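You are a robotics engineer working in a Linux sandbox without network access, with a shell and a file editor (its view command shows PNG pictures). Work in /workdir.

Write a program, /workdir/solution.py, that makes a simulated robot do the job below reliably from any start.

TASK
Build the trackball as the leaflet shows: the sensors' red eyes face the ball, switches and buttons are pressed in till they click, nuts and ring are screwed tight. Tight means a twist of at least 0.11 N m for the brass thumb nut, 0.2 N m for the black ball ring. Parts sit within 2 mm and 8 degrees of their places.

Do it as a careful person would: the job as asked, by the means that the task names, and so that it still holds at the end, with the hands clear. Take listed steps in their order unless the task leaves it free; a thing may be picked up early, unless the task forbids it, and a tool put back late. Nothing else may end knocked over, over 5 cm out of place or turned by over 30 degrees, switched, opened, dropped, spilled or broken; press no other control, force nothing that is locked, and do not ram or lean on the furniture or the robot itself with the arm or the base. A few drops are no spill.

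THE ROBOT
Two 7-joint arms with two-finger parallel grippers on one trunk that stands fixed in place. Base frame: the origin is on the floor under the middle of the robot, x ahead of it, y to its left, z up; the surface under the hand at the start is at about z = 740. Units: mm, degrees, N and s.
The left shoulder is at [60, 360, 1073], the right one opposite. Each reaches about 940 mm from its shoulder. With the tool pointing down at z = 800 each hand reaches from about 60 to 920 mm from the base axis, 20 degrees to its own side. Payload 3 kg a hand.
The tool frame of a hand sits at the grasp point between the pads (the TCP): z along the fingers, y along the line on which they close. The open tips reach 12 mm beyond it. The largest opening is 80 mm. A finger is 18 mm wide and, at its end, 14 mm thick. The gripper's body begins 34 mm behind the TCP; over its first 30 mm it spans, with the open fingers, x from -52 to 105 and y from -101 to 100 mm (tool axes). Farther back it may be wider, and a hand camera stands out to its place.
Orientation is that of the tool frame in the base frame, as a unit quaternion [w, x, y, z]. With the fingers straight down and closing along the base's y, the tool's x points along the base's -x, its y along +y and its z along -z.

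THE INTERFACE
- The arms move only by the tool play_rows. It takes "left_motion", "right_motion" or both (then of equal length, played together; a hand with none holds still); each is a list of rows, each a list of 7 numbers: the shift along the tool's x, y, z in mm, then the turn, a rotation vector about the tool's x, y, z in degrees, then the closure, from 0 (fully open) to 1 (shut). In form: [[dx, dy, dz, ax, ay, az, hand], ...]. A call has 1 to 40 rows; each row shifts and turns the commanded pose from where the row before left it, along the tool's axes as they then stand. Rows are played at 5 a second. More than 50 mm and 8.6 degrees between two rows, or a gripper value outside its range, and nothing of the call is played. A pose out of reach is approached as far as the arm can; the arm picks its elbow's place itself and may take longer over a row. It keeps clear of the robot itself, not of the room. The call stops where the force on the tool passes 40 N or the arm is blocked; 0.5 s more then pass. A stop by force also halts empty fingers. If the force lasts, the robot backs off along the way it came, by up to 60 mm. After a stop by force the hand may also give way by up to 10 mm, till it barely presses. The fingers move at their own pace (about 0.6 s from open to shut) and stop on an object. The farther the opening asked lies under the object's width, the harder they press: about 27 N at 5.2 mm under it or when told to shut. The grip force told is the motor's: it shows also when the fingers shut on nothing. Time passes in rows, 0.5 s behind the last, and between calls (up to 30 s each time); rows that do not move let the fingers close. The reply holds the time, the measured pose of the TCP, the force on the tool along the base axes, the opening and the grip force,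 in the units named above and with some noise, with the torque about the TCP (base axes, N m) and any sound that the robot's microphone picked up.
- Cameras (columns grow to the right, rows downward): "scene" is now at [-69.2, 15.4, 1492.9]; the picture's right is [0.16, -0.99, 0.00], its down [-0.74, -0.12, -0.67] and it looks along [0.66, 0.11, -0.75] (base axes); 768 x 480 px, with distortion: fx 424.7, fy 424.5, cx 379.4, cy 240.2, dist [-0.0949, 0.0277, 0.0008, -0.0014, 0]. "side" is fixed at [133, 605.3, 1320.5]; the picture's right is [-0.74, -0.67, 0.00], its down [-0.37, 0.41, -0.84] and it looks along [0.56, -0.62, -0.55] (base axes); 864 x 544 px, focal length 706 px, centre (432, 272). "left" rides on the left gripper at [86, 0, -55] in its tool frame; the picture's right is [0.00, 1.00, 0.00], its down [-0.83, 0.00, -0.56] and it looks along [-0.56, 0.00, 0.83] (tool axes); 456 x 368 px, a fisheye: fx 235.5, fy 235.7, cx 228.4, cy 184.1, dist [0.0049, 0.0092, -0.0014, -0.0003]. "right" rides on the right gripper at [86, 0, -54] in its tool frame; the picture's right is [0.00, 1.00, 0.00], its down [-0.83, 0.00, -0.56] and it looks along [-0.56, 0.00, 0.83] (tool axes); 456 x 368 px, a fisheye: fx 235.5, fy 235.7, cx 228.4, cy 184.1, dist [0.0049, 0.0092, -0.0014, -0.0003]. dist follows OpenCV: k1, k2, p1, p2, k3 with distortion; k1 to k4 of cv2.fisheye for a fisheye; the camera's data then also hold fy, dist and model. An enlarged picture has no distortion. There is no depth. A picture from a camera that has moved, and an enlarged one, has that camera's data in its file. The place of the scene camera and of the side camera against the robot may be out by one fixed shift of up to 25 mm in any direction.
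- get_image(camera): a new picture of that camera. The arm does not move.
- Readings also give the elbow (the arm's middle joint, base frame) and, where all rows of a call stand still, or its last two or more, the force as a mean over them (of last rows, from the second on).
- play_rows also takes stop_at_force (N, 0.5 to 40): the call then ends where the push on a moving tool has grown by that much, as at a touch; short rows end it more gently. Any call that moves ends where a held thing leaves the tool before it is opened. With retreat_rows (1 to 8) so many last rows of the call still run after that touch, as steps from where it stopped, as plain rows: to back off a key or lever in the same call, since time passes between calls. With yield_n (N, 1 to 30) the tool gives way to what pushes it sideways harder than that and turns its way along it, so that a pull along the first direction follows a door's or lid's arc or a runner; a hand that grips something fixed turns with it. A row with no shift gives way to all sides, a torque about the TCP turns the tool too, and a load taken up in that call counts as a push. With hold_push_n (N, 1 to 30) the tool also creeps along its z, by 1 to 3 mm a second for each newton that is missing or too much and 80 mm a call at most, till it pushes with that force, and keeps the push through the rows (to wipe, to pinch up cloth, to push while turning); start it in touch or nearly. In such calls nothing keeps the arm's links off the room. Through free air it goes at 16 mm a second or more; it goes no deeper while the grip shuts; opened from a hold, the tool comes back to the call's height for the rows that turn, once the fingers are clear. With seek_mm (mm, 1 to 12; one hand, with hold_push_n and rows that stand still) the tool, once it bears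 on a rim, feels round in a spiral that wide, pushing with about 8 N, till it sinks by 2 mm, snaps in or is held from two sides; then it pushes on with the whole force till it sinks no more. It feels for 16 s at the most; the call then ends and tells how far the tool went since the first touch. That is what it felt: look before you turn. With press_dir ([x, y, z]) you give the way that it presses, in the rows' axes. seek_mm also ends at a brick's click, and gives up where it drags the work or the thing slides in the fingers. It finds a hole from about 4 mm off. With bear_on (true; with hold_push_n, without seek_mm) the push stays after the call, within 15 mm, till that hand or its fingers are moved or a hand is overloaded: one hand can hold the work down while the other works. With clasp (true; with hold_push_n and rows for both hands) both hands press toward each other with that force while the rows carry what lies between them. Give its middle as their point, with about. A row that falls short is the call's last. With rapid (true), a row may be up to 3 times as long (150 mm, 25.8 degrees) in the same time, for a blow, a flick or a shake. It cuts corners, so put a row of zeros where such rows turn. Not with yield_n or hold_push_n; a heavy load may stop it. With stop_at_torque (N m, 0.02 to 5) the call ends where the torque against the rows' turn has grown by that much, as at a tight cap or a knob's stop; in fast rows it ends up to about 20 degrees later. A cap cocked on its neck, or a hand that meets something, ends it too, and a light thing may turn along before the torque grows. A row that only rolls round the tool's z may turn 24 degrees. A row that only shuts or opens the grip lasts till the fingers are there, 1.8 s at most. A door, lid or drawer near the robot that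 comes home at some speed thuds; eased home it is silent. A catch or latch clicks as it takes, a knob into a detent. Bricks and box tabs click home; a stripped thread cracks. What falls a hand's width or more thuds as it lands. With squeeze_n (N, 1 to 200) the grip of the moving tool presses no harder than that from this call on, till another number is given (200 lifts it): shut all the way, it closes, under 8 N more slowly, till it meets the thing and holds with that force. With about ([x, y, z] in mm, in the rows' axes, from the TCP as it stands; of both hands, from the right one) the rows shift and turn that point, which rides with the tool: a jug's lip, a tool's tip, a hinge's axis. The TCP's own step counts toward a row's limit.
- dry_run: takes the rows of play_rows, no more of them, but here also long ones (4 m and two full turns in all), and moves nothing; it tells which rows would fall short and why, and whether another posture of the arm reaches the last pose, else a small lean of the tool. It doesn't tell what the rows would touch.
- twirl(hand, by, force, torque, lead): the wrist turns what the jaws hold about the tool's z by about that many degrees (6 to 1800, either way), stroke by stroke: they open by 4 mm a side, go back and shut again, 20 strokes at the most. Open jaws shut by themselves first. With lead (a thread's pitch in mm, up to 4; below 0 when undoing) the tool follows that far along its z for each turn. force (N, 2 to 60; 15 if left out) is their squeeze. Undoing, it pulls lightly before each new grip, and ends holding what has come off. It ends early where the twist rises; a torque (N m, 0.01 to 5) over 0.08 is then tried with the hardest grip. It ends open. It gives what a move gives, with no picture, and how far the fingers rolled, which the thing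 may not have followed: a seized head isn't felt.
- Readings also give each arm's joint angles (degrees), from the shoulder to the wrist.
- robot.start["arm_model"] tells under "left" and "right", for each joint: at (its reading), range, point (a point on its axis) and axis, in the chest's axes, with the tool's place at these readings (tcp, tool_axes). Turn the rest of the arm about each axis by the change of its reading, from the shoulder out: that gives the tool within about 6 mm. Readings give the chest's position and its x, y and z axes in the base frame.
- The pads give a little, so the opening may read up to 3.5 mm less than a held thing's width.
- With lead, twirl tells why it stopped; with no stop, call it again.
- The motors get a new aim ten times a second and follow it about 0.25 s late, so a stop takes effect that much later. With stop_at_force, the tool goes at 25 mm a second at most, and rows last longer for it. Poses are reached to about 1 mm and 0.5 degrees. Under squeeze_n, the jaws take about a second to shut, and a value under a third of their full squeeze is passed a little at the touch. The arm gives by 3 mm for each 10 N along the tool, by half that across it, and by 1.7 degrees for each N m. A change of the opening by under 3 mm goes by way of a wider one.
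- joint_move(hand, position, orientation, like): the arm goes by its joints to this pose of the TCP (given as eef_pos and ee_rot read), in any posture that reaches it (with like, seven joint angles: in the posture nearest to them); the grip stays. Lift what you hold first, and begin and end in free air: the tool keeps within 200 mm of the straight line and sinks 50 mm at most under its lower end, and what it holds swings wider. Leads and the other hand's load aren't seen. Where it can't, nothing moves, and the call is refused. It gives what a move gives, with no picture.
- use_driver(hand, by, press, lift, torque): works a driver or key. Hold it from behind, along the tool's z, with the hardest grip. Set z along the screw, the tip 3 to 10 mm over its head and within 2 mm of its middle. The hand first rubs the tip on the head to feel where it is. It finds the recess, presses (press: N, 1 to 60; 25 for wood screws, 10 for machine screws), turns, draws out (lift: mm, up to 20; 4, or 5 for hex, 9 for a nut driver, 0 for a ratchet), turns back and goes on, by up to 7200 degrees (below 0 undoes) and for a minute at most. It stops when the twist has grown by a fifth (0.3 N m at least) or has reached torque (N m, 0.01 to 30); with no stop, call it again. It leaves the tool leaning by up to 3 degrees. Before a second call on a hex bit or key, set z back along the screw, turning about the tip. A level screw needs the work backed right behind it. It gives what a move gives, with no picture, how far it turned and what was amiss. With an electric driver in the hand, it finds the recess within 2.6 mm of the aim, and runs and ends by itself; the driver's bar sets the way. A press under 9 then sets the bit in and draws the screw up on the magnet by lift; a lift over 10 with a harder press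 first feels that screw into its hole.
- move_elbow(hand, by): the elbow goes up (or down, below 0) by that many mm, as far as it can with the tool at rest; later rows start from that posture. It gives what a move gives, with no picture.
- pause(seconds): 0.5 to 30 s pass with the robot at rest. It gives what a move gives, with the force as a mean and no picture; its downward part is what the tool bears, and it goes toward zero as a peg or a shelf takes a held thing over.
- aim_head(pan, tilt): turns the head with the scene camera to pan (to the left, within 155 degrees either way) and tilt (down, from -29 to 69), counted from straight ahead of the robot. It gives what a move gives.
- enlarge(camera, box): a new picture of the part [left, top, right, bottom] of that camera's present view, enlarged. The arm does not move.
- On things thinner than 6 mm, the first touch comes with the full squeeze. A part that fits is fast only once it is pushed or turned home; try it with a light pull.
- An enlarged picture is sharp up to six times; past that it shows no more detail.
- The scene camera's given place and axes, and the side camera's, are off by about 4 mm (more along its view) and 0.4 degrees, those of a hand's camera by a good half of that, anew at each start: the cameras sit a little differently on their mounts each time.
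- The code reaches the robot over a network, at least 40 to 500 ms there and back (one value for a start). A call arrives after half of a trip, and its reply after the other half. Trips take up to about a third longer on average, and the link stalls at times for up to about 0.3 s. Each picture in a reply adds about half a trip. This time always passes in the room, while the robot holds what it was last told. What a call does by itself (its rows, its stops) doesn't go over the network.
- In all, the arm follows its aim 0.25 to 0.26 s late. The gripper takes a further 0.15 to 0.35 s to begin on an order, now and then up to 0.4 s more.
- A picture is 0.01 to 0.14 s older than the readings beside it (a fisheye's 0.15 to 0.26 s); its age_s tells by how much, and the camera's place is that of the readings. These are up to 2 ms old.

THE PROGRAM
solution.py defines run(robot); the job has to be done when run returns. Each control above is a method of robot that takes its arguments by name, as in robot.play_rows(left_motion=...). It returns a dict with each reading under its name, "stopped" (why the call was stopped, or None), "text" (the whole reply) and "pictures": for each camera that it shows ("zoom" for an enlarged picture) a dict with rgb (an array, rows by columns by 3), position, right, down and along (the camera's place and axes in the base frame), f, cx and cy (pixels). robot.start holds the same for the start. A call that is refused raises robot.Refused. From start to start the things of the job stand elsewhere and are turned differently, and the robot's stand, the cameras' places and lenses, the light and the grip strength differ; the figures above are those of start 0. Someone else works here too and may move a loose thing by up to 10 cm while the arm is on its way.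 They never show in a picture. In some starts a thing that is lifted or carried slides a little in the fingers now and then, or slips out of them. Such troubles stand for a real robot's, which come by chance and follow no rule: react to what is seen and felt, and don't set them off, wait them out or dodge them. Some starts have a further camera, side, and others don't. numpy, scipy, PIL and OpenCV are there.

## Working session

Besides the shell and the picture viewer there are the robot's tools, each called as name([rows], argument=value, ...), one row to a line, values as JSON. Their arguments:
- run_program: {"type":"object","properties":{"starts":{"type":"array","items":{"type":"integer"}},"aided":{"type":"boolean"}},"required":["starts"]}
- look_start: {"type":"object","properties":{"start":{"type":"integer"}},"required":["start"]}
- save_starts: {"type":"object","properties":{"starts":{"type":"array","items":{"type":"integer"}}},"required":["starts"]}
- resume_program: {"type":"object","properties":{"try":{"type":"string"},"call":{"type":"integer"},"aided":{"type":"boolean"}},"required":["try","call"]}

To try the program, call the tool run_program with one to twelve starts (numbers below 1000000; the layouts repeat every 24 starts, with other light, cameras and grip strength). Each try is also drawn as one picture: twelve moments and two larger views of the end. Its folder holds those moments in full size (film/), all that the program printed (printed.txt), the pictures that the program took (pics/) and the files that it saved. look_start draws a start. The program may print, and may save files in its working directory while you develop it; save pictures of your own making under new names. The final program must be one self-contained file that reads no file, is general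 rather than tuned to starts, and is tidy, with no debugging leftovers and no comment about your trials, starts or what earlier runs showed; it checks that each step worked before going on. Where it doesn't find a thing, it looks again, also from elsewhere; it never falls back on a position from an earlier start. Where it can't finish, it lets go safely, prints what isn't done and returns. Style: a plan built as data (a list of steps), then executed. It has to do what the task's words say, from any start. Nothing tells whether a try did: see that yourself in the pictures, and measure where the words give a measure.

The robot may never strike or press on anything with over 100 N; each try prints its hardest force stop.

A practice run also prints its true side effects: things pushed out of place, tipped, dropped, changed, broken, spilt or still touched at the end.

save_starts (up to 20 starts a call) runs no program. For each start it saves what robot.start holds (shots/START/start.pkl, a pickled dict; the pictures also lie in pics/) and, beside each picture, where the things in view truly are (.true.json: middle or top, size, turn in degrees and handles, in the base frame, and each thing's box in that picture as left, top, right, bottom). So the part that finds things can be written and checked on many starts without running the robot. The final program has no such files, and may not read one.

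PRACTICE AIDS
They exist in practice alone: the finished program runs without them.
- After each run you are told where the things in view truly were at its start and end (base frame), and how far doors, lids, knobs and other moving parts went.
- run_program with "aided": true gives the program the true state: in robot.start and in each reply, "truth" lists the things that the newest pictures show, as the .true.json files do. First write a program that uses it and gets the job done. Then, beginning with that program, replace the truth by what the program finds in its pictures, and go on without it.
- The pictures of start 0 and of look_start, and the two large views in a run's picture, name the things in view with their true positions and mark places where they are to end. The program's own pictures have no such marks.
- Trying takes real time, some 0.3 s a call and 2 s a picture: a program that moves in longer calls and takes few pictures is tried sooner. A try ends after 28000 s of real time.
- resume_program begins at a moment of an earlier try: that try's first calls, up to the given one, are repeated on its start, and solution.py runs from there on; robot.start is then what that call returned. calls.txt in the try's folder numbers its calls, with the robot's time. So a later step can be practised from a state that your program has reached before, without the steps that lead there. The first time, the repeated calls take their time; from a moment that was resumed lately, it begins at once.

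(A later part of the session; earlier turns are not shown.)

```bash
cd /workdir/dev; cat src/e_bench.py src/f_planner.py
```

```text
# ---------------------------------------------------------------- where things are

class Relief:
    """The height of everything on the table, on a grid of 1 mm."""
    CORNER, SIZE = np.array([150, -750]), np.array([1000, 1500])

    def __init__(self, shapes, clutter=0):
        self.heights = np.full(self.SIZE, TABLE_HEIGHT, np.float32)
        self.clutter, self.widened = clutter, {}
        for shape in shapes:
            for points, planes in shape.solids():
                corners = self.cells(points)
                low, high = corners.min(0), corners.max(0) + 1
                inside = np.zeros(high - low, np.uint8)
                cv2.fillConvexPoly(inside, cv2.convexHull((corners - low)[:, ::-1].astype(np.int32)), 1)
                x, y = np.nonzero(inside) + (low + self.CORNER)[:, None]
                top = np.full(len(x), points[:, 2].max())
                for a, b, c, d in planes[planes[:, 2] > 0.2]:
                    top = np.minimum(top, -(a * x + b * y + d) / c)
                cells = tuple((x, y) - self.CORNER[:, None])
                self.heights[cells] = np.maximum(self.heights[cells], top)

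    def cells(self, points):
        return np.round(points[..., :2] - self.CORNER).astype(int).clip(0, self.SIZE - 1)

    def under(self, points, margin=0):
        """The greatest height within a margin of each point. Wide margins also take in the clutter."""
        if margin not in self.widened:
            heights = np.maximum(self.heights, self.clutter) if margin >= 10 else self.heights
            form = cv2.MORPH_ELLIPSE if margin < 7 else cv2.MORPH_RECT
            self.widened[margin] = cv2.dilate(heights, cv2.getStructuringElement(form, (2 * margin + 1,) * 2))
        cells = self.cells(points)
        return self.widened[margin][cells[..., 0], cells[..., 1]]

    def room(self, poses, points, margin):
        """For each pose, how far the points that ride with it stay above the relief."""
        points = moved(np.asarray(poses), points)
        return (points[..., 2] - self.under(points, margin)).min(-1)


@dataclass(eq=False)
class Thing:
    """A loose part, or what may be one. Till it is measured from near by, only its place is known."""
    kind: Kind
    pose: np.ndarray
    score: float = 1
    measured: bool = False

    @property
    def place(self):
        return self.pose[:3, 3]

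    def shape(self):
        if self.measured or not self.kind.colour:
            return self.kind.shape.at(self.pose)
        return Shape([(lathe((self.kind.radius + 2, -10), (self.kind.radius + 2, self.kind.radius)) + self.place,
                       "unseen")])


class Bench:
    """The board, the chassis with the parts fitted so far, the loose parts and the clutter round them."""
    MAT_COLOUR = np.array([122, 160, 146], np.float32)
    PLATE = TABLE_HEIGHT + MAT_THICKNESS + PLATE_HEIGHT

    def __init__(self):
        self.board = self.chassis = None
        self.seated = {}     # for each step whose part is in place, its pose on the chassis
        self.loose = []
        self.doubted = []    # places where a close look found nothing
        self.clutter = np.zeros(Relief.SIZE, np.float32)

    def assembly(self, without=None):
        return CHASSIS.plus([step.kind.shape.at(pose) for step, pose in self.seated.items() if step is not without])

    def shapes(self, without=None):
        """All that stands on the table but one thing, or but the part of one step."""
        return ([BOARD.at(self.board), self.assembly(without).at(self.chassis)]
                + [thing.shape() for thing in self.loose if thing is not without])

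    def relief(self, without=None):
        return Relief(self.shapes(without), self.clutter)

    def scenery(self, thing):
        """What is known well enough to count as hiding parts of a thing."""
        return [HOLDERS.plus([RIMS]).at(self.board), self.assembly().at(self.chassis),
                *(other.shape() for other in self.neighbours(thing) if other.measured)]

    def neighbours(self, thing):
        gap = lambda other: norm(other.place - thing.place) - other.kind.radius - thing.kind.radius
        return sorted((other for other in self.loose if other is not thing and gap(other) < 25), key=gap)

    def on_chassis(self, point):
        return all(abs(inv(self.chassis) @ (*point, 1))[:2] < (79, 51))

    def fits(self, step, pose, high=0):
        """Whether a part in this pose sits in a step's seat, or up to so high above it."""
        seat = step.kind.nearest(self.chassis @ step.seat, pose)
        off = (pose - seat)[:3, 3]
        return norm(off - Z * np.clip(off[2], 0, high)) < 1.9 and norm(rotation_vector(inv(seat) @ pose)) < 6.5

    def unseat(self, step):
        """Counts a part as loose again and as lying about its seat."""
        del self.seated[step]
        self.loose.append(Thing(step.kind, self.chassis @ step.seat, 0.6))

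    def missing(self, kind):
        return kind.count - sum(step.kind is kind for step in self.seated)

    def level_chassis(self):
        return shift(*self.chassis[:2, 3], self.PLATE) @ turn(Z, heading(self.chassis[:3, 0]))

    def take_stock(self, mosaics):
        """Finds everything anew in the mosaics of a survey. Tells whether board and chassis were seen."""
        views = [view for view, _ in mosaics]
        if not (self.find_board(views) and self.find_chassis(views)):
            return False
        ground, earlier, self.loose = Relief([BOARD.at(self.board), self.assembly().at(self.chassis)]), self.loose, []
        colours = [self.colours(view, valid) for view, valid in mosaics]
        self.find_clutter(views, colours, ground)
        for kind in KINDS:
            if self.missing(kind):
                guesses = self.spots(kind, views, colours, ground) if kind.colour else self.outlines(kind, views, ground)
                self.keep_best(kind, [*guesses, *(Thing(kind, thing.pose, min(thing.score, 0.55))
                                                  for thing in earlier if thing.kind is kind)])
        return True

    def find_board(self, views):
        if self.board is None:
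            centres = grid((720, 100, TABLE_HEIGHT + MAT_THICKNESS), (250, 400, 0), 4)
            pose = search(views, HOLDERS, [turn(Z, a) for a in range(-45, 46, 3)], centres, 4, overhead=True)[0]
            fit = refine(views, BOARD, pose, (10, 10, 0.1, 0.02, 0.02, 3), (8, 6, 4, 2, 1.5))
            self.board = fit.pose if fit.quality > 0.3 else None
        return self.board is not None

    def adjust_board(self, views, thing):
        """Corrects the board's place where close views show its holders."""
        fit = refine(views, HOLDERS, self.board, (1.5, 1.5, 0.01, 0.01, 0.01, 0.05), (3, 2, 1, 0.6), [thing.shape()])
        if fit.quality > 0.55 and fit.matched > 60:
            self.board = fit.pose

    def find_chassis(self, views):
        shape = self.assembly()
        fit_from = lambda pose: refine(views, shape, pose, (10, 10, 0.1, 0.02, 0.02, 3), (8, 6, 4, 2, 1.5))
        fits = [] if self.chassis is None else [fit_from(self.level_chassis())]
        if not fits or fits[0].quality < 0.5:
            centres = moved(self.board, grid((-60, -118, PLATE_HEIGHT), (200, 250, 0), 4))
            fits += map(fit_from, search(views, shape, spins(5), centres, 4, overhead=True)[:3])
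        best = max(fits, key=lambda fit: fit.quality)
        if best.quality > 0.35:
            self.chassis = best.pose
        return best.quality > 0.35

    def colours(self, view, valid):
        """Hue, saturation and value, balanced on the mat; black where a loose part can't be seen."""
        mat = valid & view.silhouette([MAT.at(self.board)]) & ~view.silhouette(
            [LEAFLET.at(self.board), CHASSIS.at(self.chassis)])
        rgb = view.rgb * self.MAT_COLOUR / np.median(view.rgb[mat if mat.any() else valid], axis=0)
        fitted = [step.kind.shape.at(self.chassis @ pose) for step, pose in self.seated.items() if step.kind.colour]
        rgb[~valid | view.silhouette([LEAFLET.at(self.board)]) | view.silhouette(fitted, 3)] = 0
        return cv2.cvtColor(rgb, cv2.COLOR_RGB2HSV)

    def spots(self, kind, views, colours, ground):
        """Guesses at parts of a coloured kind."""
        low, high, palest, darkest = kind.colour
        found = [BALL.shape.at(thing.pose) for thing in self.loose if thing.kind is BALL and kind is NUT]
        size = kind.radius * (1 if kind is BALL else 0.9)
        for view, hsv in zip(views, colours):
            hue, saturation, value = np.moveaxis(hsv, 2, 0)
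            mask = ((hue - low) % 360 < high - low) & (saturation > palest) & (value > darkest)
            mask = cv2.morphologyEx(mask.astype(np.uint8), cv2.MORPH_CLOSE, np.ones((7, 7))) > 0
            for pixel, score in zip(*blobs(mask & ~view.silhouette(found, 6), 1.2 * size)):
                place = view.at_height(pixel[None], TABLE_HEIGHT + 3 + size)[0]
                place = view.at_height(pixel[None], min(ground.under(place), self.PLATE + 26) + 0.8 * size)[0]
                slant = np.cos(np.radians(angle(view.origin - place, Z)))
                yield Thing(kind, shift(*place), score * slant * (0.5 if self.clutter[tuple(ground.cells(place))] else 1))

    def outlines(self, kind, views, ground):
        """Guesses at parts without a clear colour: in their racks, else wherever their outline shows."""
        scenery = [BOARD.at(self.board)]
        step = max(2, kind.radius / 25)

        def guess(view, pose):
            fit = refine([view], kind.shape, pose, (5, 5, 1, 2, 2, 5), (2 * step, 1.5 * step, step, 1), scenery, spacing=3)
            return Thing(kind, fit.pose, fit.quality)

        racked = [max((guess(view, self.board @ rack) for view in views), key=lambda thing: thing.score)
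                  for rack in RACKS.get(kind.name, [])]
        racked = [thing for thing in racked if thing.score > 0.45]
        yield from racked
        if len(racked) < self.missing(kind):
            centres = grid((630, 0, 0), (300, 600, 0), step)
            centres[:, 2] = ground.under(centres) - moved(kind.attitudes[0], kind.shape.points)[:, 2].min()
            taken = [thing.place for thing in racked] + [
                (self.chassis @ pose)[:3, 3] for other, pose in self.seated.items() if other.kind is kind]
            free = centres[:, 2] < self.PLATE + 30
            for place in taken:
                free &= norm(centres[:, :2] - place[:2], axis=1) > 12
            for view in views:
                near = centres[free & view.shows(view.project(centres))]
                yield from (guess(view, pose) for pose in search([view], kind.shape, kind.attitudes, near, step, True)[:5])

    def keep_best(self, kind, guesses):
        """Keeps as many guesses, well apart, as there are parts of the kind still to be fitted."""
        kept = []
        for thing in guesses:
            thing.score -= 0.3 * sum(other is kind and norm(thing.place - place) < 15 for other, place in self.doubted)
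        for thing in sorted(guesses, key=lambda thing: -thing.score):
            if all(norm((thing.place - other.place)[:2]) > max(13, kind.radius) for other in kept):
                kept.append(thing)
        self.loose += kept[:self.missing(kind)]

    def find_clutter(self, views, colours, ground):
        """Large dark or coloured things beside the board count as heaps to keep away from."""
        for view, hsv in zip(views, colours):
            _, saturation, value = np.moveaxis(hsv, 2, 0)
            odd = ((value < 105) | (saturation > 0.3)) & ~view.silhouette([MAT.at(self.board)], 5)
            heaps = cv2.morphologyEx(odd.astype(np.uint8), cv2.MORPH_OPEN, np.ones((47, 47))) * (value > 0)
            heaps = cv2.morphologyEx(heaps, cv2.MORPH_OPEN, np.ones((11, 11)))
            pixels = np.argwhere(cv2.morphologyEx(heaps, cv2.MORPH_CLOSE, np.ones((121, 121))))
            if len(pixels):
                cells = ground.cells(view.at_height(pixels[:, ::-1], TABLE_HEIGHT + 20))
                self.clutter[cells[:, 0], cells[:, 1]] = TABLE_HEIGHT + 70


# ---------------------------------------------------------------- choosing grips and paths

BODY_POINTS = HAND_BODY.skin(8)


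@lru_cache(maxsize=None)
def finger_points(opening, inner=None):
    return gripper(opening, inner).skin(2.5)


def raised(pose, level):
    return shift(z=max(level - pose[2, 3], 0)) @ pose


@dataclass
class Grasp:
    hand: Hand
    pose: np.ndarray
    width: float
    opening: float
    direct: bool    # whether the part can go straight to its seat in it
    cost: float


class Planner:
    def __init__(self, bench, hands):
        self.bench, self.hands = bench, hands

    def route(self, hand, goal):
        """Waypoints to a goal: up, across as low as is safe, and down."""
        level = hand.aim[2, 3]
        if self.bench.chassis is not None:
            points = [BODY_POINTS, *(finger_points(round(width)) for width in (hand.width, hand.opening))]
            if hand.load:
                points.append(moved(hand.hold, hand.load.kind.shape.skin(6)))
            across = np.array([hand.aim, *hand.path(hand.aim, goal, 12)])
            level = max(across[:, 2, 3] - self.bench.relief().room(across, np.vstack(points), 10)) + 10
        return [raised(hand.aim, level), raised(goal, level), goal]

    def viewpoint(self, hand, point, height, bearing, subject=None):
        """A free pose from which the camera sees a point, as nearly as may be from a bearing."""
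        relief, back = self.bench.relief(subject), unit(np.cross(point - hand.shoulder, Z))
        poses = np.array([shift(*point) @ turn(back, lean) @ spin @ shift(z=height) @ DOWN
                          for lean in (-16, -8, 0, 8, 16, 24, 32, 40) for spin in spins(10)])
        sights = (poses @ hand.mount)[:, :3, 3] - point
        lines = point + np.linspace(0.12, 0.6, 12)[:, None, None] * sights
        cost = (angle(sights, (turn(Z, bearing) @ turn(Y, 32))[:3, 2]) + 1.2 * tool_tilt(poses)
                + 2 * (relief.under(lines) - lines[..., 2]).max(0).clip(0, 15))
        room = np.minimum(relief.room(poses, BODY_POINTS, 10), relief.room(poses, finger_points(60), 10))
        usable = hand.reaches(poses) & (room > 5)
        if not usable.any():
            raise Setback("no place to look from is free and within reach")
        return poses[usable][cost[usable].argmin()]

    def seating(self, hand, step, hold, width):
        """The best tool pose for bringing a held part to its seat, or None."""
        chassis, relief = self.bench.level_chassis(), self.bench.relief(step)
        poses = np.array([step.kind.nearest(chassis @ step.seat, chassis @ spin @ DOWN @ hold) @ inv(hold)
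                          for spin in spins(15)])
        poses[:, 2, 3] += step.short
        fingers = finger_points(round(width + step.slack), round(width))
        usable = (hand.reaches(poses) & (tool_tilt(poses) < 20) & (relief.room(poses, BODY_POINTS, 5) > 3)
                  & (relief.room(poses, fingers, 0) > -1.5))
        cost = sum(-relief.room(poses, fingers, margin).clip(max=1) for margin in (0, 2, 4))
        cost += 0.01 * abs(hand.winding(poses) - (hand.WINDING if step.thread else hand.winding(hand.aim)))
        return poses[usable][cost[usable].argmin()] if usable.any() else None

    def grasps(self, thing, step=None):
        """The ways to pick a thing up, the best first: to fit it at once, else to set it down better than it lies."""
        relief, found = self.bench.relief(thing), []
        for grip in thing.kind.grips:
            for flip in spins(180):
                straight = inv(grip.pose @ flip @ shift(z=-grip.depth))
                direct = [hand for hand in self.hands
                          if step and grip.fitting and self.seating(hand, step, straight, grip.width) is not None]
                for lean in range(-grip.lean, grip.lean + 1, 6):
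                    found += self.leaning_grasps(thing, relief, grip, flip, lean, [] if lean else direct)
        return sorted(found, key=lambda grasp: grasp.cost)

    def leaning_grasps(self, thing, relief, grip, flip, lean, direct):
        """For each hand the best grasp with this grip and lean, if there is one."""
        kind, depth = thing.kind, 3 if lean else grip.depth
        grips = thing.pose @ np.array(spins(15) if kind.is_round else kind.same) @ grip.pose @ flip @ turn(Y, lean)
        grips = grips[(tool_tilt(grips) < 53) & (abs(grips[:, 2, 1]) < (0.3 if lean else 0.6))]
        if not len(grips):
            return
        poses = grips @ shift(z=-depth)
        body = relief.room(poses, BODY_POINTS, 4) - 3.5
        cost = grip.cost + 0.3 * tool_tilt(poses) - 0.3 * (relief.room(poses, BODY_POINTS, 14) - 8).clip(-40, 0)
        options = []
        for slack, charge in ((16, 0), (10, 5), (6, 15)):
            opening = min(round(grip.width + slack), 80)
            fingers = finger_points(opening, round(grip.width) - 1)
            rise = -np.minimum(body, relief.room(poses, fingers, 1) - 0.9).clip(max=0)
            tight = sum(6 * (relief.room(poses, fingers, margin) + rise < 0) for margin in (2, 4, 6))
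            options += [(total, shift(z=up) @ pose, up, opening)
                        for total, pose, up in zip(cost + charge + tight + 2 * rise, poses, rise) if up < 10]
        for hand in self.hands:
            for total, pose, up, opening in sorted(options, key=lambda option: option[0] + self.effort(hand, option[1])):
                x, _, z = (0, 0, depth) - up * pose[2, :3]
                if hand.reaches(pose) and abs(x) < 7.2 and z < 9.6 and abs(x) + z < 15.5:
                    fits = hand in direct and up < 1.2
                    detour = 0 if fits else self.detour(thing, inv(pose) @ thing.pose, grip.width)
                    yield Grasp(hand, pose, grip.width, opening, fits, total + self.effort(hand, pose) + detour)
                    break

    @staticmethod
    def effort(hand, pose):
        return 0.02 * abs(hand.winding(pose) - hand.winding(hand.aim)) + 0.01 * norm((pose - hand.aim)[:3, 3])

    def detour(self, thing, hold, width):
        """What it costs to set a thing down on the way, by how far from upright it is left."""
        rest = self.rest(thing.kind, hold, width)
        if rest is None:
            return 1000
        tilt = thing.kind.tilt(rest @ hold)
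        return 100 + 0.3 * tool_tilt(rest) + (3 * tilt if tilt < 20 else 100 + tilt)

    @staticmethod
    def rest(kind, hold, width):
        """The tool pose that sets a held part down on the origin, as upright as the hand's bulk allows, or None."""
        fingers = gripper(width + 12).points
        for up in kind.rests:
            if kind.is_round and up is Y:
                up = unit(-hold[2, :3] * (1, 1, 0) + 1e-6 * Y)
            pointing = (DOWN @ hold)[:3, :3] @ up
            for left in (0, 4, 8, 12):
                pose = turn(unit(np.cross(pointing, Z)), max(angle(pointing, Z) - left, 0)) @ DOWN
                pose = shift(*-(pose @ hold)[:2, 3], -moved(pose @ hold, kind.shape.points)[:, 2].min()) @ pose
                if (tool_tilt(pose) < 53 and moved(pose, fingers)[:, 2].min() > 0.6
                        and moved(pose, HAND_BODY.points)[:, 2].min() > 3.5):
                    return pose
        return None

    def places(self, hand):
        """Tool poses that set the load down on a free, flat spot that both hands reach, the best first."""
        kind, relief = hand.load.kind, self.bench.relief()
        rest = self.rest(kind, hand.hold, hand.width)
        if rest is None:
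            return []
        spots = moved(self.bench.board, grid((-150, -118, 0), (175, 250, 0), 25))
        spots[:, 2] = relief.under(spots)
        for other in self.hands:
            spots = spots[(norm((spots - other.shoulder)[:, :2], axis=1) < 775) & (abs(spots[:, 1]) < 190)]
        crowding = sum((relief.under(spots, int(kind.radius + margin)) - spots[:, 2]).clip(0, 25) for margin in (20, 45))
        charge = crowding + 0.04 * norm(spots - hand.aim[:3, 3], axis=1)
        best = [i for i in np.argsort(charge) if spots[i, 2] < TABLE_HEIGHT + MAT_THICKNESS + 1][:20]
        poses = np.array([shift(*spots[i]) @ spin @ rest for i in best for spin in spins(15)])
        cost = np.repeat(charge[best], 24) + [self.effort(hand, pose) for pose in poses]
        outward = np.sum((poses[:, :2, 3] - hand.shoulder[:2]) * poses[:, :2, 2], 1) / 25
        cost += outward.clip(0) - 0.3 * (relief.room(poses, BODY_POINTS, 14) - 3).clip(-40, 0)
        footprint, ground = moved(poses @ hand.hold, kind.shape.points), np.repeat(spots[best, 2], 24)[:, None]
        flat = (relief.under(footprint, 6) < ground + 0.5).all(1) & (relief.under(footprint) > ground - 0.5).all(1)
        usable = (flat & hand.reaches(poses) & (relief.room(poses, BODY_POINTS, 6) > 3)
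                  & (relief.room(poses, finger_points(round(hand.width + 12)), 4) > 0))
        return list(poses[usable][np.argsort(cost[usable])])
```

```bash
cd /workdir/dev; cat src/g_assembler.py src/h_plan.py
```

```text
# ---------------------------------------------------------------- doing the steps

@dataclass(frozen=True)
class Thread:
    strokes: int      # at the most
    rate: float       # degrees a row while running down
    squeeze: float
    snug: float       # the twist that marks the seat
    tight: float      # the twist that has to be felt at the end
    beyond: float     # degrees tried after that
    push: float
    lift: float       # how high the fingers rise to go back


@dataclass(frozen=True, eq=False)
class Step:
    name: str
    action: str
    kind: Kind = None
    seat: np.ndarray = None    # the part's pose on the chassis
    entry: float = 0           # how far above that it can first touch
    short: float = 0           # how far above that it is let go, or begins to be screwed
    proud: float = 1.7         # how much higher still it may stop without having caught on a rim
    slack: float = 6           # how much the fingers open to let go
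    clicks: bool = False
    thread: Thread = None


class Assembler:
    STANCES = [(640, 230, 1100), (540, 170, 1060), (660, 330, 1040)]
    TRIES = 6

    def __init__(self, robot):
        self.hands = [Hand(robot, side) for side in ("left", "right")]
        self.bench = Bench()
        self.planner = Planner(self.bench, self.hands)
        self.done, self.setbacks = set(), Counter()

    def carry_out(self, plan):
        """Does the first step that isn't done till none is left or one keeps failing. Returns those not done."""
        unsettled = False
        while True:
            step = next((step for step in plan if step not in self.done), None)
            if step is None or self.setbacks[step] >= self.TRIES:
                break
            try:
                if unsettled:
                    self.recover(step)
                    unsettled = False
                getattr(self, step.action)(step)
                self.done.add(step)
            except Setback as setback:
                print(f"{step.name}: {setback}")
                self.setbacks[step] += 1
                unsettled = True
        self.withdraw()
        return [step for step in plan if step not in self.done]

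    def recover(self, step):
        for hand in self.hands:
            self.free(hand)
        if self.bench.chassis is not None:
            self.survey(step)

    def free(self, hand):
        """Empties a hand, setting down what it carries, and takes it off the work."""
        if hand.load and hand.width > 3:
            hand.lift(30)
            self.put_down(hand)
        elif hand.aim[2, 3] < self.bench.PLATE + 80:
            hand.let_go(4 * (hand.opening == 0))
            hand.lift(50)
        hand.load = None

    def withdraw(self):
        for hand in self.hands:
            try:
                self.free(hand)
                self.park(hand)
            except Setback as setback:
                print(f"clearing the {hand.side} hand: {setback}")

    # Getting about and looking

    def drive(self, hand, goal):
        hand.raise_elbow()
        hand.go(*self.planner.route(hand, goal), rest=2)
        hand.raise_elbow()

    def park(self, hand):
        place = shift(440, 400 * hand.sign, 960) @ DOWN
        if norm((hand.aim - place)[:3, 3]) > 10:
            self.drive(hand, place)

    def travel(self, hand, goal):
        for other in self.hands:
            if other is not hand:
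                self.park(other)
        self.drive(hand, goal)

    def survey(self, step):
        """Looks over the whole table with both hands, from another stance each time that a step is tried."""
        x, y, z = self.STANCES[max(self.setbacks[step] - 1, 0) % len(self.STANCES)]
        for hand in sorted(self.hands, key=lambda hand: hand.aim[1, 3] * hand.sign):
            hand.opening = 70
            self.drive(hand, shift(x, y * hand.sign, z) @ turn(Y, 12) @ DOWN)
        mosaics = []
        for hand in self.hands:
            if not hand.calibrated:
                hand.calibrate()
            if not hand.calibrated:
                raise Setback(f"the {hand.side} camera does not see its fingers clearly")
            camera = (hand.pose @ hand.mount)[:3, 3]
            drop = camera[2] - TABLE_HEIGHT
            sights = [drop * np.array([ahead, aside, -1]) for ahead in (-0.15, 0.55) for aside in (0.37, -0.37)]
            mosaics.append(mosaic([hand.look(camera + sight, 0.46 * norm(sight)) for sight in sights]))
        if not self.bench.take_stock(mosaics):
            raise Setback("the board and the chassis are not both to be seen")

    def nearest_hand(self, point):
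        """The hand on that side; in the middle, the one that is at work."""
        return min(self.hands, key=lambda hand: max(norm((point - hand.shoulder)[:2]), 740)
                   + 0.05 * norm(point - hand.aim[:3, 3]))

    def views(self, point, radius, subject):
        """Yields ever more close views of a point, each from another side."""
        hand, views = self.nearest_hand(point), []
        back = heading(hand.shoulder - point)
        first = 1 if hand.winding(hand.aim) > 45 * hand.sign else -1
        hand.opening = 60
        for side in (55 * first, -55 * first, 0):
            self.travel(hand, self.planner.viewpoint(hand, point, max(85, 1.3 * radius), back + side, subject))
            views.append(hand.look(point, radius))
            yield views

    def locate(self, thing):
        """Measures a loose thing from near by. Tells whether it is there."""
        bench, kind = self.bench, thing.kind
        for views in self.views(thing.place, kind.radius + 22, thing):
            if len(views) > 1:
                fit = recognise(views, kind, thing.place, 13, bench.scenery(thing))
                if fit.quality > (0.78 if len(views) == 2 else 0.62):
                    thing.pose, thing.measured = kind.squared(fit.pose), True
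                    bench.adjust_board(views, thing)
                    return True
                if fit.quality < 0.35:
                    break
        bench.doubted.append((kind, thing.place))
        bench.loose.remove(thing)
        return False

    def sight_chassis(self, views, rough, scenery=(), without=None):
        """Measures where the chassis is now; it slides at a light touch."""
        doubt, reaches = ((4, 4, 0.5, 0.2, 0.2, 3), (6, 4, 2, 1, 0.6, 0.6)) if rough else (
            (0.8, 0.8, 0.5, 0.15, 0.15, 0.5), (1.5, 1, 0.6, 0.6))
        fit = refine(views, self.bench.assembly(without), self.bench.level_chassis(), doubt, reaches, scenery)
        if fit.quality > 0.45 and fit.matched > 40:
            self.bench.chassis = fit.pose
        elif rough:
            raise Setback("the chassis is not where it was")

    def sight_load(self, hand):
        """Measures how the load sits in the fingers, where it may have slid or swung. Tells whether it was seen."""
        kind, tool = hand.load.kind, hand.pose
        if hand.width < 3:
            raise Setback(f"the {kind.name} is no longer in the fingers")
        view = hand.look((tool @ hand.hold)[:3, 3], kind.radius + 15)

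        def fit_from(slide, swung, reaches):
            pose = shift(z=-slide) @ tool @ about(6 * Z, turn(Y, swung)) @ hand.hold
            return refine([view], kind.shape, pose, (0.5, 0.3, 0.8, 0.8, 2.5, 1), reaches, (), tool[:3, :3], spacing=5)

        best = fit_from(0, 0, (1, 0.6, 0.6))
        if best.quality < 0.75:
            other = max((fit_from(slide, swung, (2, 1.5, 1, 0.6, 0.6)) for slide in (0, 2, 4, 7, 10)
                         for swung in (0, 10, -10, 22, -22)), key=lambda fit: fit.quality)
            best = other if other.quality > best.quality + 0.15 else best
        if best.quality > 0.45:
            hand.hold = inv(tool) @ best.pose
        return best.quality > 0.45

    # Handling loose parts

    def find(self, step):
        """A loose part for a step, measured. One that lies on the chassis comes first."""
        seat = (self.bench.chassis @ step.seat)[:3, 3]
        things = [thing for thing in self.bench.loose if thing.kind is step.kind]
        if not things:
            raise Setback(f"no loose {step.kind.name} is to be seen")
        thing = min(things, key=lambda thing: norm(thing.place - seat) + 300 * (thing.score < 0.55)
                    - 500 * self.bench.on_chassis(thing.place))
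        if not self.locate(thing):
            raise Setback(f"a close look shows no {step.kind.name} at {thing.place.round()}")
        return thing

    def choose_grasp(self, thing, step=None):
        """The best way to pick a thing up, or None. Its neighbours are measured first if they are in the way."""
        grasps = self.planner.grasps(thing, step)
        if not grasps or grasps[0].cost > 25:
            unsure = [other for other in self.bench.neighbours(thing) if not other.measured]
            for other in unsure:
                self.locate(other)
            grasps = self.planner.grasps(thing, step) if unsure else grasps
        for grasp in grasps[:25]:
            if grasp.cost < 1000 and grasp.hand.can_get_to(self.planner.route(grasp.hand, grasp.pose)):
                return grasp
        return None

    def pick(self, thing, grasp):
        """Takes a thing in the fingers. Tells whether it can be seen there."""
        hand, kind = grasp.hand, thing.kind
        hand.opening = grasp.opening
        self.travel(hand, shift(z=32) @ grasp.pose)
        fit = refine([hand.look(thing.place, kind.radius + 15)], kind.shape, thing.pose, (1.5, 1.5, 0.2, 0.5, 0.5, 2),
                     (3, 2, 1, 0.6), self.bench.scenery(thing))
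        if fit.quality < 0.45 or norm(fit.pose[:3, 3] - thing.place) > 3:
            raise Setback(f"the {kind.name} is no longer where it was")
        goal = shift(*fit.pose[:3, 3] - thing.place) @ grasp.pose
        hand.go(shift(z=18) @ goal)
        hand.move(goal, step=4, stop_at_force=6)
        if hand.pose[2, 3] > goal[2, 3] + 3:
            raise Setback(f"the hand met something {hand.pose[2, 3] - goal[2, 3]:.0f} mm above the {kind.name}")
        hand.set_fingers(0)
        if hand.width < 3 or (grasp.direct and abs(hand.width + 1 - grasp.width) > 3):
            raise Setback(f"the fingers shut to {hand.width:.1f} mm on the {kind.name}")
        hold = inv(hand.pose) @ fit.pose
        hold[1, 3] = (inv(grasp.pose) @ thing.pose)[1, 3]
        if self.bench.on_chassis(thing.place):
            stop = hand.move(shift(z=8) @ hand.aim, step=1.5, stop_at_force=3.5)
            if stop and hand.width > 3:
                raise Setback(f"the {kind.name} sticks on the chassis")
        self.bench.loose.remove(thing)
        hand.load, hand.hold = thing, hold
        hand.lift(35, rest=2)
        return self.sight_load(hand)

    def put_down(self, hand):
        thing = hand.load
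        place = next((pose for pose in self.planner.places(hand)[:25] if hand.can_get_to(self.planner.route(hand, pose))),
                     thing.pose @ inv(hand.hold))
        self.travel(hand, shift(z=14) @ place)
        hand.move(shift(z=-2) @ place, step=2, stop_at_force=4)
        thing.pose, thing.measured = hand.pose @ hand.hold, False
        self.bench.loose.append(thing)
        hand.let_go(12)
        hand.lift(45)

    def fetch(self, step):
        """Returns a hand that holds the step's part fit to go in, or None if the part lies in its seat already.

        A part that lies badly is turned by setting it down and taking it again; one that is hemmed in is freed first.
        """
        for _ in range(6):
            thing = self.find(step)
            if self.bench.fits(step, thing.pose, step.short if step.thread or step.clicks else 0):
                self.bench.loose.remove(thing)
                return None
            grasp = self.choose_grasp(thing, step)
            for neighbour in self.bench.neighbours(thing):
                if grasp is None:
                    thing, grasp = neighbour, self.choose_grasp(neighbour)
            if grasp is None:
                raise Setback(f"there is no room to grip the {step.kind.name}")
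            hand = grasp.hand
            if self.pick(thing, grasp) and grasp.direct and self.planner.seating(
                    hand, step, hand.hold, hand.width) is not None:
                return hand
            self.put_down(hand)
        raise Setback(f"the {step.kind.name} can't be brought into a grip that fits")

    # Fitting

    def fit(self, step):
        """Brings a part to its seat, makes it fast and looks that it sits well."""
        hand = None
        if step not in self.bench.seated:
            hand = self.fetch(step)
            if hand:
                self.insert(hand, step)
            self.bench.seated[step] = step.seat
        if step.thread:
            hand = self.screw(hand or self.come_over(step), step)
        if hand:
            hand.let_go(step.slack)
            hand.lift(50, rest=2)
        if step.clicks and not (hand and hand.clicked):
            hand = self.press(hand or self.come_over(step), step)
        self.confirm(step, hand)

    def tool_at_seat(self, hand, step):
        part = step.kind.nearest(self.bench.chassis @ step.seat, hand.pose @ hand.hold)
        return part @ inv(hand.hold)

    def line_up(self, hand, step, rough):
        """Sees the held part and the chassis in one picture. Returns the tool pose that puts the part in its seat."""
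        if not self.sight_load(hand) and rough:
            raise Setback(f"the {step.kind.name} has shifted in the fingers")
        view = hand.look((self.bench.chassis @ step.seat)[:3, 3], 80 if rough else 60)
        self.sight_chassis([view], rough, [step.kind.shape.at(hand.pose @ hand.hold)])
        goal = self.tool_at_seat(hand, step)
        if tool_tilt(goal) > 22:
            raise Setback(f"the {step.kind.name} has swung in the fingers")
        return goal

    def insert(self, hand, step):
        """Lowers the load into its seat. The chassis is first sighted past the bulk of the load."""
        seating = self.planner.seating(hand, step, hand.hold, hand.width)
        self.travel(hand, shift(z=step.entry + 34) @ seating @ shift(y=2.5 * hand.hold[1, 3]))
        goal, hand.clicked = self.line_up(hand, step, rough=True), False
        hand.go(shift(z=hand.aim[2, 3] - goal[2, 3]) @ goal)
        gap = lambda: hand.pose[2, 3] - goal[2, 3] - step.short
        for spiral in (2, 3, 3.5):
            hand.move(shift(z=step.entry + 5) @ goal, step=5, rest=2, stop_at_force=6)
            goal = self.line_up(hand, step, rough=False)
            hand.move(shift(z=step.entry + 2) @ goal, shift(z=step.short - 1.5) @ goal, step=2, stop_at_force=5)
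            if gap() > step.proud and hand.width > 3:
                hand.move(hand.aim, rest=4, hold_push_n=8, seek_mm=spiral)
            if hand.width < 3:
                raise Setback(f"the {step.kind.name} is no longer in the fingers")
            if gap() < step.proud + 0.5:
                break
            print(f"{step.name}: it stopped {gap():.1f} mm short of its seat")
            hand.move(shift(z=step.entry + 3 - step.short - gap()) @ hand.aim, step=3)
        else:
            raise Setback(f"the {step.kind.name} does not go in")
        if step.clicks and not hand.clicked:
            hand.move(shift(z=-7) @ hand.aim, step=1.5, stop_at_force=12)
        self.bench.chassis = shift(*(hand.pose - goal)[:2, 3]) @ self.bench.chassis
        hand.load = hand.hold = None

    def come_over(self, step):
        """Brings an empty hand over a part that is in its seat."""
        point = (self.bench.chassis @ step.seat)[:3, 3]
        hand = self.nearest_hand(point)
        for grip in step.kind.grips:
            pose = self.planner.seating(hand, step, inv(grip.pose @ shift(z=-grip.depth)), grip.width)
            if grip.fitting and pose is not None:
                hand.opening, hand.clicked = grip.width + step.slack, False
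                self.travel(hand, shift(z=50) @ pose)
                self.sight_chassis([hand.look(point, 75)], rough=True)
                return hand
        raise Setback(f"the {step.kind.name} can't be reached in its seat")

    def press(self, hand, step):
        """Presses a part in with the tips of the shut fingers till it clicks, or shows that it is home."""
        top = (self.bench.chassis @ step.seat)[:3, 3] + (step.kind.shape.points[:, 2].max() + 12) * Z
        touching = shift(*top) @ turn(Z, tool_yaw(hand.aim)) @ DOWN
        hand.set_fingers(0)
        hand.go(shift(z=12) @ touching)
        for force in (10, 22):
            if not hand.clicked:
                hand.move(shift(z=-10) @ touching, step=2, stop_at_force=force)
        gap = hand.pose[2, 3] - top[2]
        hand.lift(50, rest=2)
        if not hand.clicked and gap > 0.8:
            self.bench.unseat(step)
            raise Setback(f"no click, and the {step.kind.name} stands {gap:.1f} mm high")
        return hand

    def take_hold(self, hand, step):
        """Opens the fingers and winds the wrist back for a new stroke on a part that is on its thread."""
        grip = step.kind.grips[0]
        place = (self.bench.chassis @ step.seat @ grip.pose @ shift(z=-grip.depth))[:3, 3]
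        yaws = hand.middle_yaw(shift(*place)) + np.arange(hand.WINDING, 0, -5)
        poses = np.array([shift(*place) @ turn(Z, yaw) @ DOWN for yaw in yaws])
        room = self.bench.relief(step).room(poses, finger_points(round(grip.width + step.slack)), 2)
        goal = poses[np.argmax(room.clip(max=0))]
        hand.set_fingers(grip.width + step.slack)
        if step.thread.lift:
            hand.lift(step.thread.lift)
        hand.roll(hand.winding(hand.aim) - hand.winding(goal))
        if hand.move(raised(goal, hand.aim[2, 3]), goal, step=8, stop_at_force=8) and hand.pose[2, 3] > place[2] + 2:
            raise Setback(f"the fingers met something above the {step.kind.name}")

    def stroke(self, hand, step, degrees, rate, squeeze, push, torque):
        """Grips a part and turns it, as far as the wrist allows at most. Tells whether the twist rose by the torque."""
        hand.set_fingers(0, squeeze)
        if abs(hand.width + 1 - step.kind.grips[0].width) > 3:
            self.bench.unseat(step)
            raise Setback(f"the fingers shut to {hand.width:.1f} mm on the {step.kind.name}")
        degrees = min(degrees, hand.winding(hand.aim) + hand.WINDING)
        stop = hand.roll(degrees, rate, stop_at_torque=torque, hold_push_n=push)
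        if stop and "torque" not in stop:
            raise Setback(f"the turning was stopped: {stop}")
        return bool(stop)

    def screw(self, hand, step):
        """Runs a part down its thread and, with a fresh grip so that the whole twist is felt, tightens it."""
        thread = step.thread
        for _ in range(thread.strokes):
            if hand.opening > 0 or hand.winding(hand.aim) < 0:
                self.take_hold(hand, step)
            if self.stroke(hand, step, 360, thread.rate, thread.squeeze, 4, thread.snug):
                self.take_hold(hand, step)
                if self.stroke(hand, step, 100, 3, 200, thread.push, thread.tight):
                    if thread.beyond:
                        self.stroke(hand, step, thread.beyond, 3, 200, thread.push, thread.tight)
                    return hand
        self.bench.unseat(step)
        raise Setback(f"the twist on the {step.kind.name} does not reach {thread.tight} N m")

    def sits_well(self, step, views):
        bench = self.bench
        fit = refine(views, step.kind.shape, bench.chassis @ step.seat, (1.5, 1.5, 1.5, 3, 3, 3), (3, 2, 1, 0.6, 0.6),
                     [bench.assembly(step).at(bench.chassis)], spacing=5)
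        return fit.quality > 0.55 and bench.fits(step, fit.pose)

    def confirm(self, step, hand):
        """Looks at a fitted part from where the hand is and, in doubt, from other sides."""
        point, radius = (self.bench.chassis @ step.seat)[:3, 3], step.kind.radius + 40
        looks = self.views(point, radius, step)
        for views in chain([[hand.look(point, radius)]] if hand else [], looks):
            self.sight_chassis(views, rough=True)
            if self.sits_well(step, views):
                return
        self.bench.unseat(step)
        self.done.discard(step)
        raise Setback(f"the {step.kind.name} does not sit in its place")

    def inspect(self, _):
        """Looks over the parts that are in view and takes up again the steps whose part is out of place."""
        covered = any(step.kind is COVER for step in self.bench.seated)
        doubtful = [step for step in self.bench.seated if not covered or step.seat[2, 3] > 20]
        for views in self.views(self.bench.chassis[:3, 3] + 15 * Z, 90, None):
            self.sight_chassis(views[-1:], rough=True)
            doubtful = [step for step in doubtful if not self.sits_well(step, views[-1:])]
            if not doubtful:
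                return
        for step in doubtful:
            self.confirm(step, None)


# ---------------------------------------------------------------- the plan

NUT_THREAD = Thread(strokes=14, rate=22.5, squeeze=15, snug=0.06, tight=0.13, beyond=30, push=5, lift=0)
RING_THREAD = Thread(strokes=6, rate=15, squeeze=200, snug=0.1, tight=0.42, beyond=0, push=12, lift=20)

PLAN = [
    Step("find the chassis and the parts", "survey"),
    *(Step(f"roller {n}", "fit", ROLLER, round_ball(bearing, 20.5) @ shift(z=9.6) @ ON_ITS_SIDE, entry=8.8)
      for n, bearing in enumerate((0, 120, 240), 1)),
    *(Step(f"sensor {n}", "fit", SENSOR, round_ball(bearing, 36.9) @ shift(z=10.1) @ turn(Z, -90), entry=8.8, proud=3.4)
      for n, bearing in enumerate((60, -60), 1)),
    Step("scroll wheel", "fit", WHEEL, shift(-34, 0, 16.6) @ ON_ITS_SIDE, entry=17.6, slack=8),
    *(Step(f"switch {n}", "fit", SWITCH, shift(*place, 8.4) @ turn(Z, 90), entry=5.8, short=1, clicks=True)
      for n, place in enumerate(SOCKETS, 1)),
    Step("look over the inside", "inspect"),
    Step("cover", "fit", COVER, shift(z=25.6), entry=9.5, slack=12),
    *(Step(f"thumb nut {n}", "fit", NUT, shift(*place, 34.5), entry=7.3, short=4.3, slack=8, thread=NUT_THREAD)
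      for n, place in enumerate(STUDS, 1)),
    Step("ball", "fit", BALL, shift(26, 0, 27), entry=12, short=9.5, slack=9),
    Step("ball ring", "fit", RING, shift(26, 0, 30.5), entry=5, short=1.8, proud=1.1, slack=5, thread=RING_THREAD),
    *(Step(f"button {n}", "fit", BUTTON, shift(*place, 27.3), entry=7, short=1.2, slack=8, clicks=True)
      for n, place in enumerate(SOCKETS, 1)),
    Step("look over the trackball", "inspect"),
]


def run(robot):
    left = Assembler(robot).carry_out(PLAN)
    print("Not done: " + ", ".join(step.name for step in left) if left else "The trackball is built.")
```

```bash
cd /workdir/dev; cat mkp.sh mkd.sh src/z_dev.py tr.sh; cat t20.py; cat rp.py; python3 -m pyflakes prog.py 2>&1 | head
```

```text
#!/bin/bash
# builds dev/prog.py from dev/src/*.py
cat /workdir/dev/src/[a-y]_*.py > /workdir/dev/prog.py
#!/bin/bash
# dev build: program + hook -> solution.py
bash /workdir/dev/mkp.sh; cat /workdir/dev/prog.py /workdir/dev/src/z_dev.py > /workdir/solution.py; cd /workdir; python3 -c "import solution"


# ================= development hook (not part of the final program)
import pickle, time, traceback, functools, sys
np.set_printoptions(precision=2, suppress=True, linewidth=220)
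TRACE, REC, ECHO = [], [None], [False]
def vec(T): return np.r_[T[:3, 3], rotation_vector(T)]
def note(*a):
    r = REC[0]; line = f"[{len(r.log) - 1} t{r.time:.0f}] " + " ".join(str(x) for x in a); TRACE.append(line)
    if ECHO[0]: sys.stdout.write(line + "\n")
def strip(r):
    r = dict(r); r['pictures'] = {k: {a: (b if a != 'rgb' else b.shape) for a, b in v.items()} for k, v in r.get('pictures', {}).items()}; return r
class Recorder:
    def __init__(s, robot):
        s.robot, s.start, s.Refused, s.time = robot, robot.start, robot.Refused, 0; s.log = [('start', {}, strip(robot.start))]
    def __getattr__(s, name):
        def call(**k):
            try: r = getattr(s.robot, name)(**k)
            except s.Refused as e:
                s.log.append((name, k, str(e))); note('REFUSED', name, e); raise
            s.log.append((name, k, strip(r))); s.time = r.get('time', s.time)
            side = 'left' if 'left_motion' in k else 'right'
            extra = ' | '.join(x for x in r['text'].split('\n') if not x.startswith(('left_', 'right_', 'chest', 'head', 'time', 'truth', 'left joints', 'right joints', 'stops so far')))
            opts = {a: b for a, b in k.items() if 'motion' not in a}
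            if name == 'play_rows' and (extra or set(opts) - {'squeeze_n'}):
                note('    ', side[0], opts, r[side + '_eef_pos'], 'F', r[side + '_force'], 'Tz', r[side + '_torque'][2], 'w', r[side + '_width'],
                     extra.replace("the commanded pose now lies on the row's line, as far along as the tool got", '').replace(' on the tool changed by as much as was asked;', '')[:230])
            if name == 'move_elbow': note('    elbow', k, r[k['hand'] + '_elbow'], extra[:100])
            if name == 'dry_run' and 'short' in r['text']: note('    dry', r['text'][:150])
            return r
        return call
def spy(owner, name, after):
    old = owner[name] if isinstance(owner, dict) else getattr(owner, name)
    @functools.wraps(old)
    def new(*a, **k):
        r = old(*a, **k); after(r, *a, **k); return r
    if isinstance(owner, dict): owner[name] = new
    else: setattr(owner, name, new)
LASTFIT = [None]
def _keep(r, views, shape, *a, **k): LASTFIT[0] = r; RECENT.append(r); del RECENT[:-26]; FITS.append((len(REC[0].log) - 1, sys._getframe(2).f_code.co_name, r.pose, r.quality)) if sys._getframe(2).f_code.co_name not in ('<lambda>', 'guess') else None
FITS, RECENT = [], []
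G = globals()
spy(G, 'refine', _keep)
spy(G, 'recognise', lambda r, v, kind, *a: note('  recognise', kind.name, len(v), 'q%.2f' % r.quality, r.pose[:3, 3], 'tilt %.0f' % kind.tilt(r.pose)))
spy(Bench, 'take_stock', lambda r, b, m: note('stock', r, *([vec(b.chassis), [(t.kind.name, *t.place[:2].round().astype(int).tolist(), round(float(t.score), 2)) for t in b.loose]] if r else [])))
spy(Assembler, 'choose_grasp', lambda g, *a: note('  grasp', None if g is None else f'{g.hand.side} c{g.cost:.0f} {g.pose[:3, 3]} tilt{tool_tilt(g.pose):.0f} wind{g.hand.winding(g.pose):.0f} w{g.width:.0f} op{g.opening} direct {g.direct}'))
spy(Assembler, 'sight_load', lambda r, a, h, *x: note('  load', r, 'q%.2f' % min(RECENT[::-1], key=lambda f: abs(f.pose - h.pose @ h.hold).max()).quality, h.hold[:3, 3], 'w', h.width, 'tilt %.1f' % h.load.kind.tilt(h.pose @ h.hold)))
spy(Assembler, 'sight_chassis', lambda r, a, *x, **k: note('  chassis q%.2f' % LASTFIT[0].quality, LASTFIT[0].total, vec(a.bench.chassis)))
spy(Assembler, 'line_up', lambda r, a, h, *x, **k: note('  goal', r[:3, 3], 'tilt %.1f' % tool_tilt(r), 'off', (h.pose - r)[:3, 3]))
spy(Assembler, 'sits_well', lambda r, a, step, v: note('  sits', step.name, r, 'q%.2f' % LASTFIT[0].quality, LASTFIT[0].total, vec(inv(a.bench.chassis) @ LASTFIT[0].pose @ inv(step.kind.nearest(a.bench.chassis @ step.seat, LASTFIT[0].pose)) @ a.bench.chassis @ shift(*step.seat[:3, 3])) - np.r_[step.seat[:3, 3], 0, 0, 0]))
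spy(Assembler, 'drive', lambda r, a, h, g: note('  swivel %s %.0f tilt %.0f bend %.0f' % (h.side, h.swivel(), tool_tilt(g), h.posture(g)[1])) if h.swivel() > 90 else None)
spy(Hand, 'roll', lambda r, h, d, *x, **k: note('  rolled %.0f wind %.0f' % (d, h.winding(h.pose))) if k else None)
spy(Assembler, 'put_down', lambda r, a, h: note('  put down', a.bench.loose[-1].place))
def _before(name):
    old = getattr(Assembler, name)
    def new(self, step):
        note('==', name, step.name); return old(self, step)
    setattr(Assembler, name, new)
for _n in ('fit', 'inspect', 'recover'): _before(_n)
_print = print
def print(*a):
    note('!!', *a); _print(f't{REC[0].time:.0f}', *a)
_run = run
def run(robot):
    REC[0] = Recorder(robot)
    try: _run(REC[0])
    except Exception:
        note(traceback.format_exc()); _print(traceback.format_exc()[-900:])
    finally:
        if not ECHO[0]:
            open('trace.txt', 'w').write('\n'.join(TRACE) + '\n'); pickle.dump((REC[0].log, FITS), open('log.pkl', 'wb'))
#!/bin/bash
# tr.sh run start from to
f=/workdir/runs/$1_start$2/trace.txt; [ -f $f ] || f=/workdir/runs/$1_start$2/printed.txt
sed -E "s/ ?(left|right) joints allow a turn about the tool's z of: \[[^]]*\]//; s/\| stops so far[^|]*//" $f | grep -vE '^t[0-9]' | grep -vE '\{\} \[.*w [0-9.]+ *$' | grep -vE "squeeze_n': 200\} \[.*w [0-9.]+ *$" | awk -v a=${3:-0} -v b=${4:-99999} '{n=substr($1,2)+0; if(n>=a&&n<=b)print}' | cut -c1-${5:-210}
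from tl import *
from rl import picmap
import json
run='018_start2'; PM=picmap(run); d=f'/workdir/runs/{run}/pics/'
def J(p): j=json.load(open(p)); return {k:np.array(v) if isinstance(v,list) else v for k,v in j.items()}
S=pickle.load(open('/workdir/shots/2/start.pkl','rb'))
def pic(n): return cv2.imread(PM[n])[...,::-1].copy(), J(PM[n].replace('.png','.json'))
NOM,MNT={},{}
for h,n in (('left',3),('right',8)):
    q=S[h+'_ee_rot']; NOM[h]=mount=inv(frame(Rotation.from_quat([*q[1:],q[0]]).as_matrix(),S[h+'_eef_pos']))@campose(J(d+f'000_{h}.json')); rgb,j=pic(n)
    fit=refine([View(rgb,mount,j['f'],(j['cx']-.5,j['cy']-.5))],gripper(69.7).at(inv(mount)),mount,(2.5,2.5,5,.15,.15,.2),(6,4,3,2,1,.6,.6),axes=mount[:3,:3],spacing=4); MNT[h]=mount@inv(fit.pose)@mount
def V(n,h):
    rgb,j=pic(n); tool=campose(j)@inv(NOM[h]); return View(rgb,tool@MNT[h],j['f'],(j['cx']-.5,j['cy']-.5),[gripper(70).plus([PALM]).at(tool)])
def MOS(last): return [mosaic([V(n,h) for n in range(a,a+4)]) for h,a in (('left',last-7),('right',last-3))]
if __name__=='__main__':
  for last in (124,143,160):
    M=MOS(last); b=Bench(); b.seated={s:s.seat for s in PLAN[1:3]}; kb=b.keep_best
    def spy(kind,g):
        if kind is ROLLER: print(last,[(t.place.round().astype(int).tolist(),round(t.score,2)) for t in g])
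        kb(kind,g)
    b.keep_best=spy; t0=time.time(); b.take_stock(M); print(round(time.time()-t0,1))
    for v,_ in M: f=refine([v],ROLLER.shape,shift(457,73,747)@ON_ITS_SIDE,(5,5,1,2,2,5),(4,3,2,1),spacing=3); print('   true',f.pose[:3,3],f.quality,f.total)
  ims=[]
  for last in (124,143):
    for v,_ in MOS(last):
        x,y=v.project(np.array([457,73,747.])).astype(int); ims.append(cv2.resize(v.rgb[y-50:y+50,x-50:x+50,::-1].astype(np.uint8),None,fx=3,fy=3,interpolation=cv2.INTER_CUBIC))
  sheet(ims,4)
from tl import *
from rl import picmap
class Run:
    def __init__(s,run):
        s.log,s.fits=pickle.load(open(f'/workdir/runs/{run}/log.pkl','rb')); s.pm=picmap(run)
    def state(s,n):
        while not (isinstance(s.log[n][2],dict) and 'left_eef_pos' in s.log[n][2]): n-=1
        return s.log[n][2]
    def tool(s,n,h):
        r=s.state(n); q=r[h+'_ee_rot']; return frame(Rotation.from_quat([*q[1:],q[0]]).as_matrix(),r[h+'_eef_pos'])
    def truth(s,n,name):
        return [t for t in s.log[n][2].get('truth',[]) if name in t['name']]
python3.13: No module named pyflakes
```

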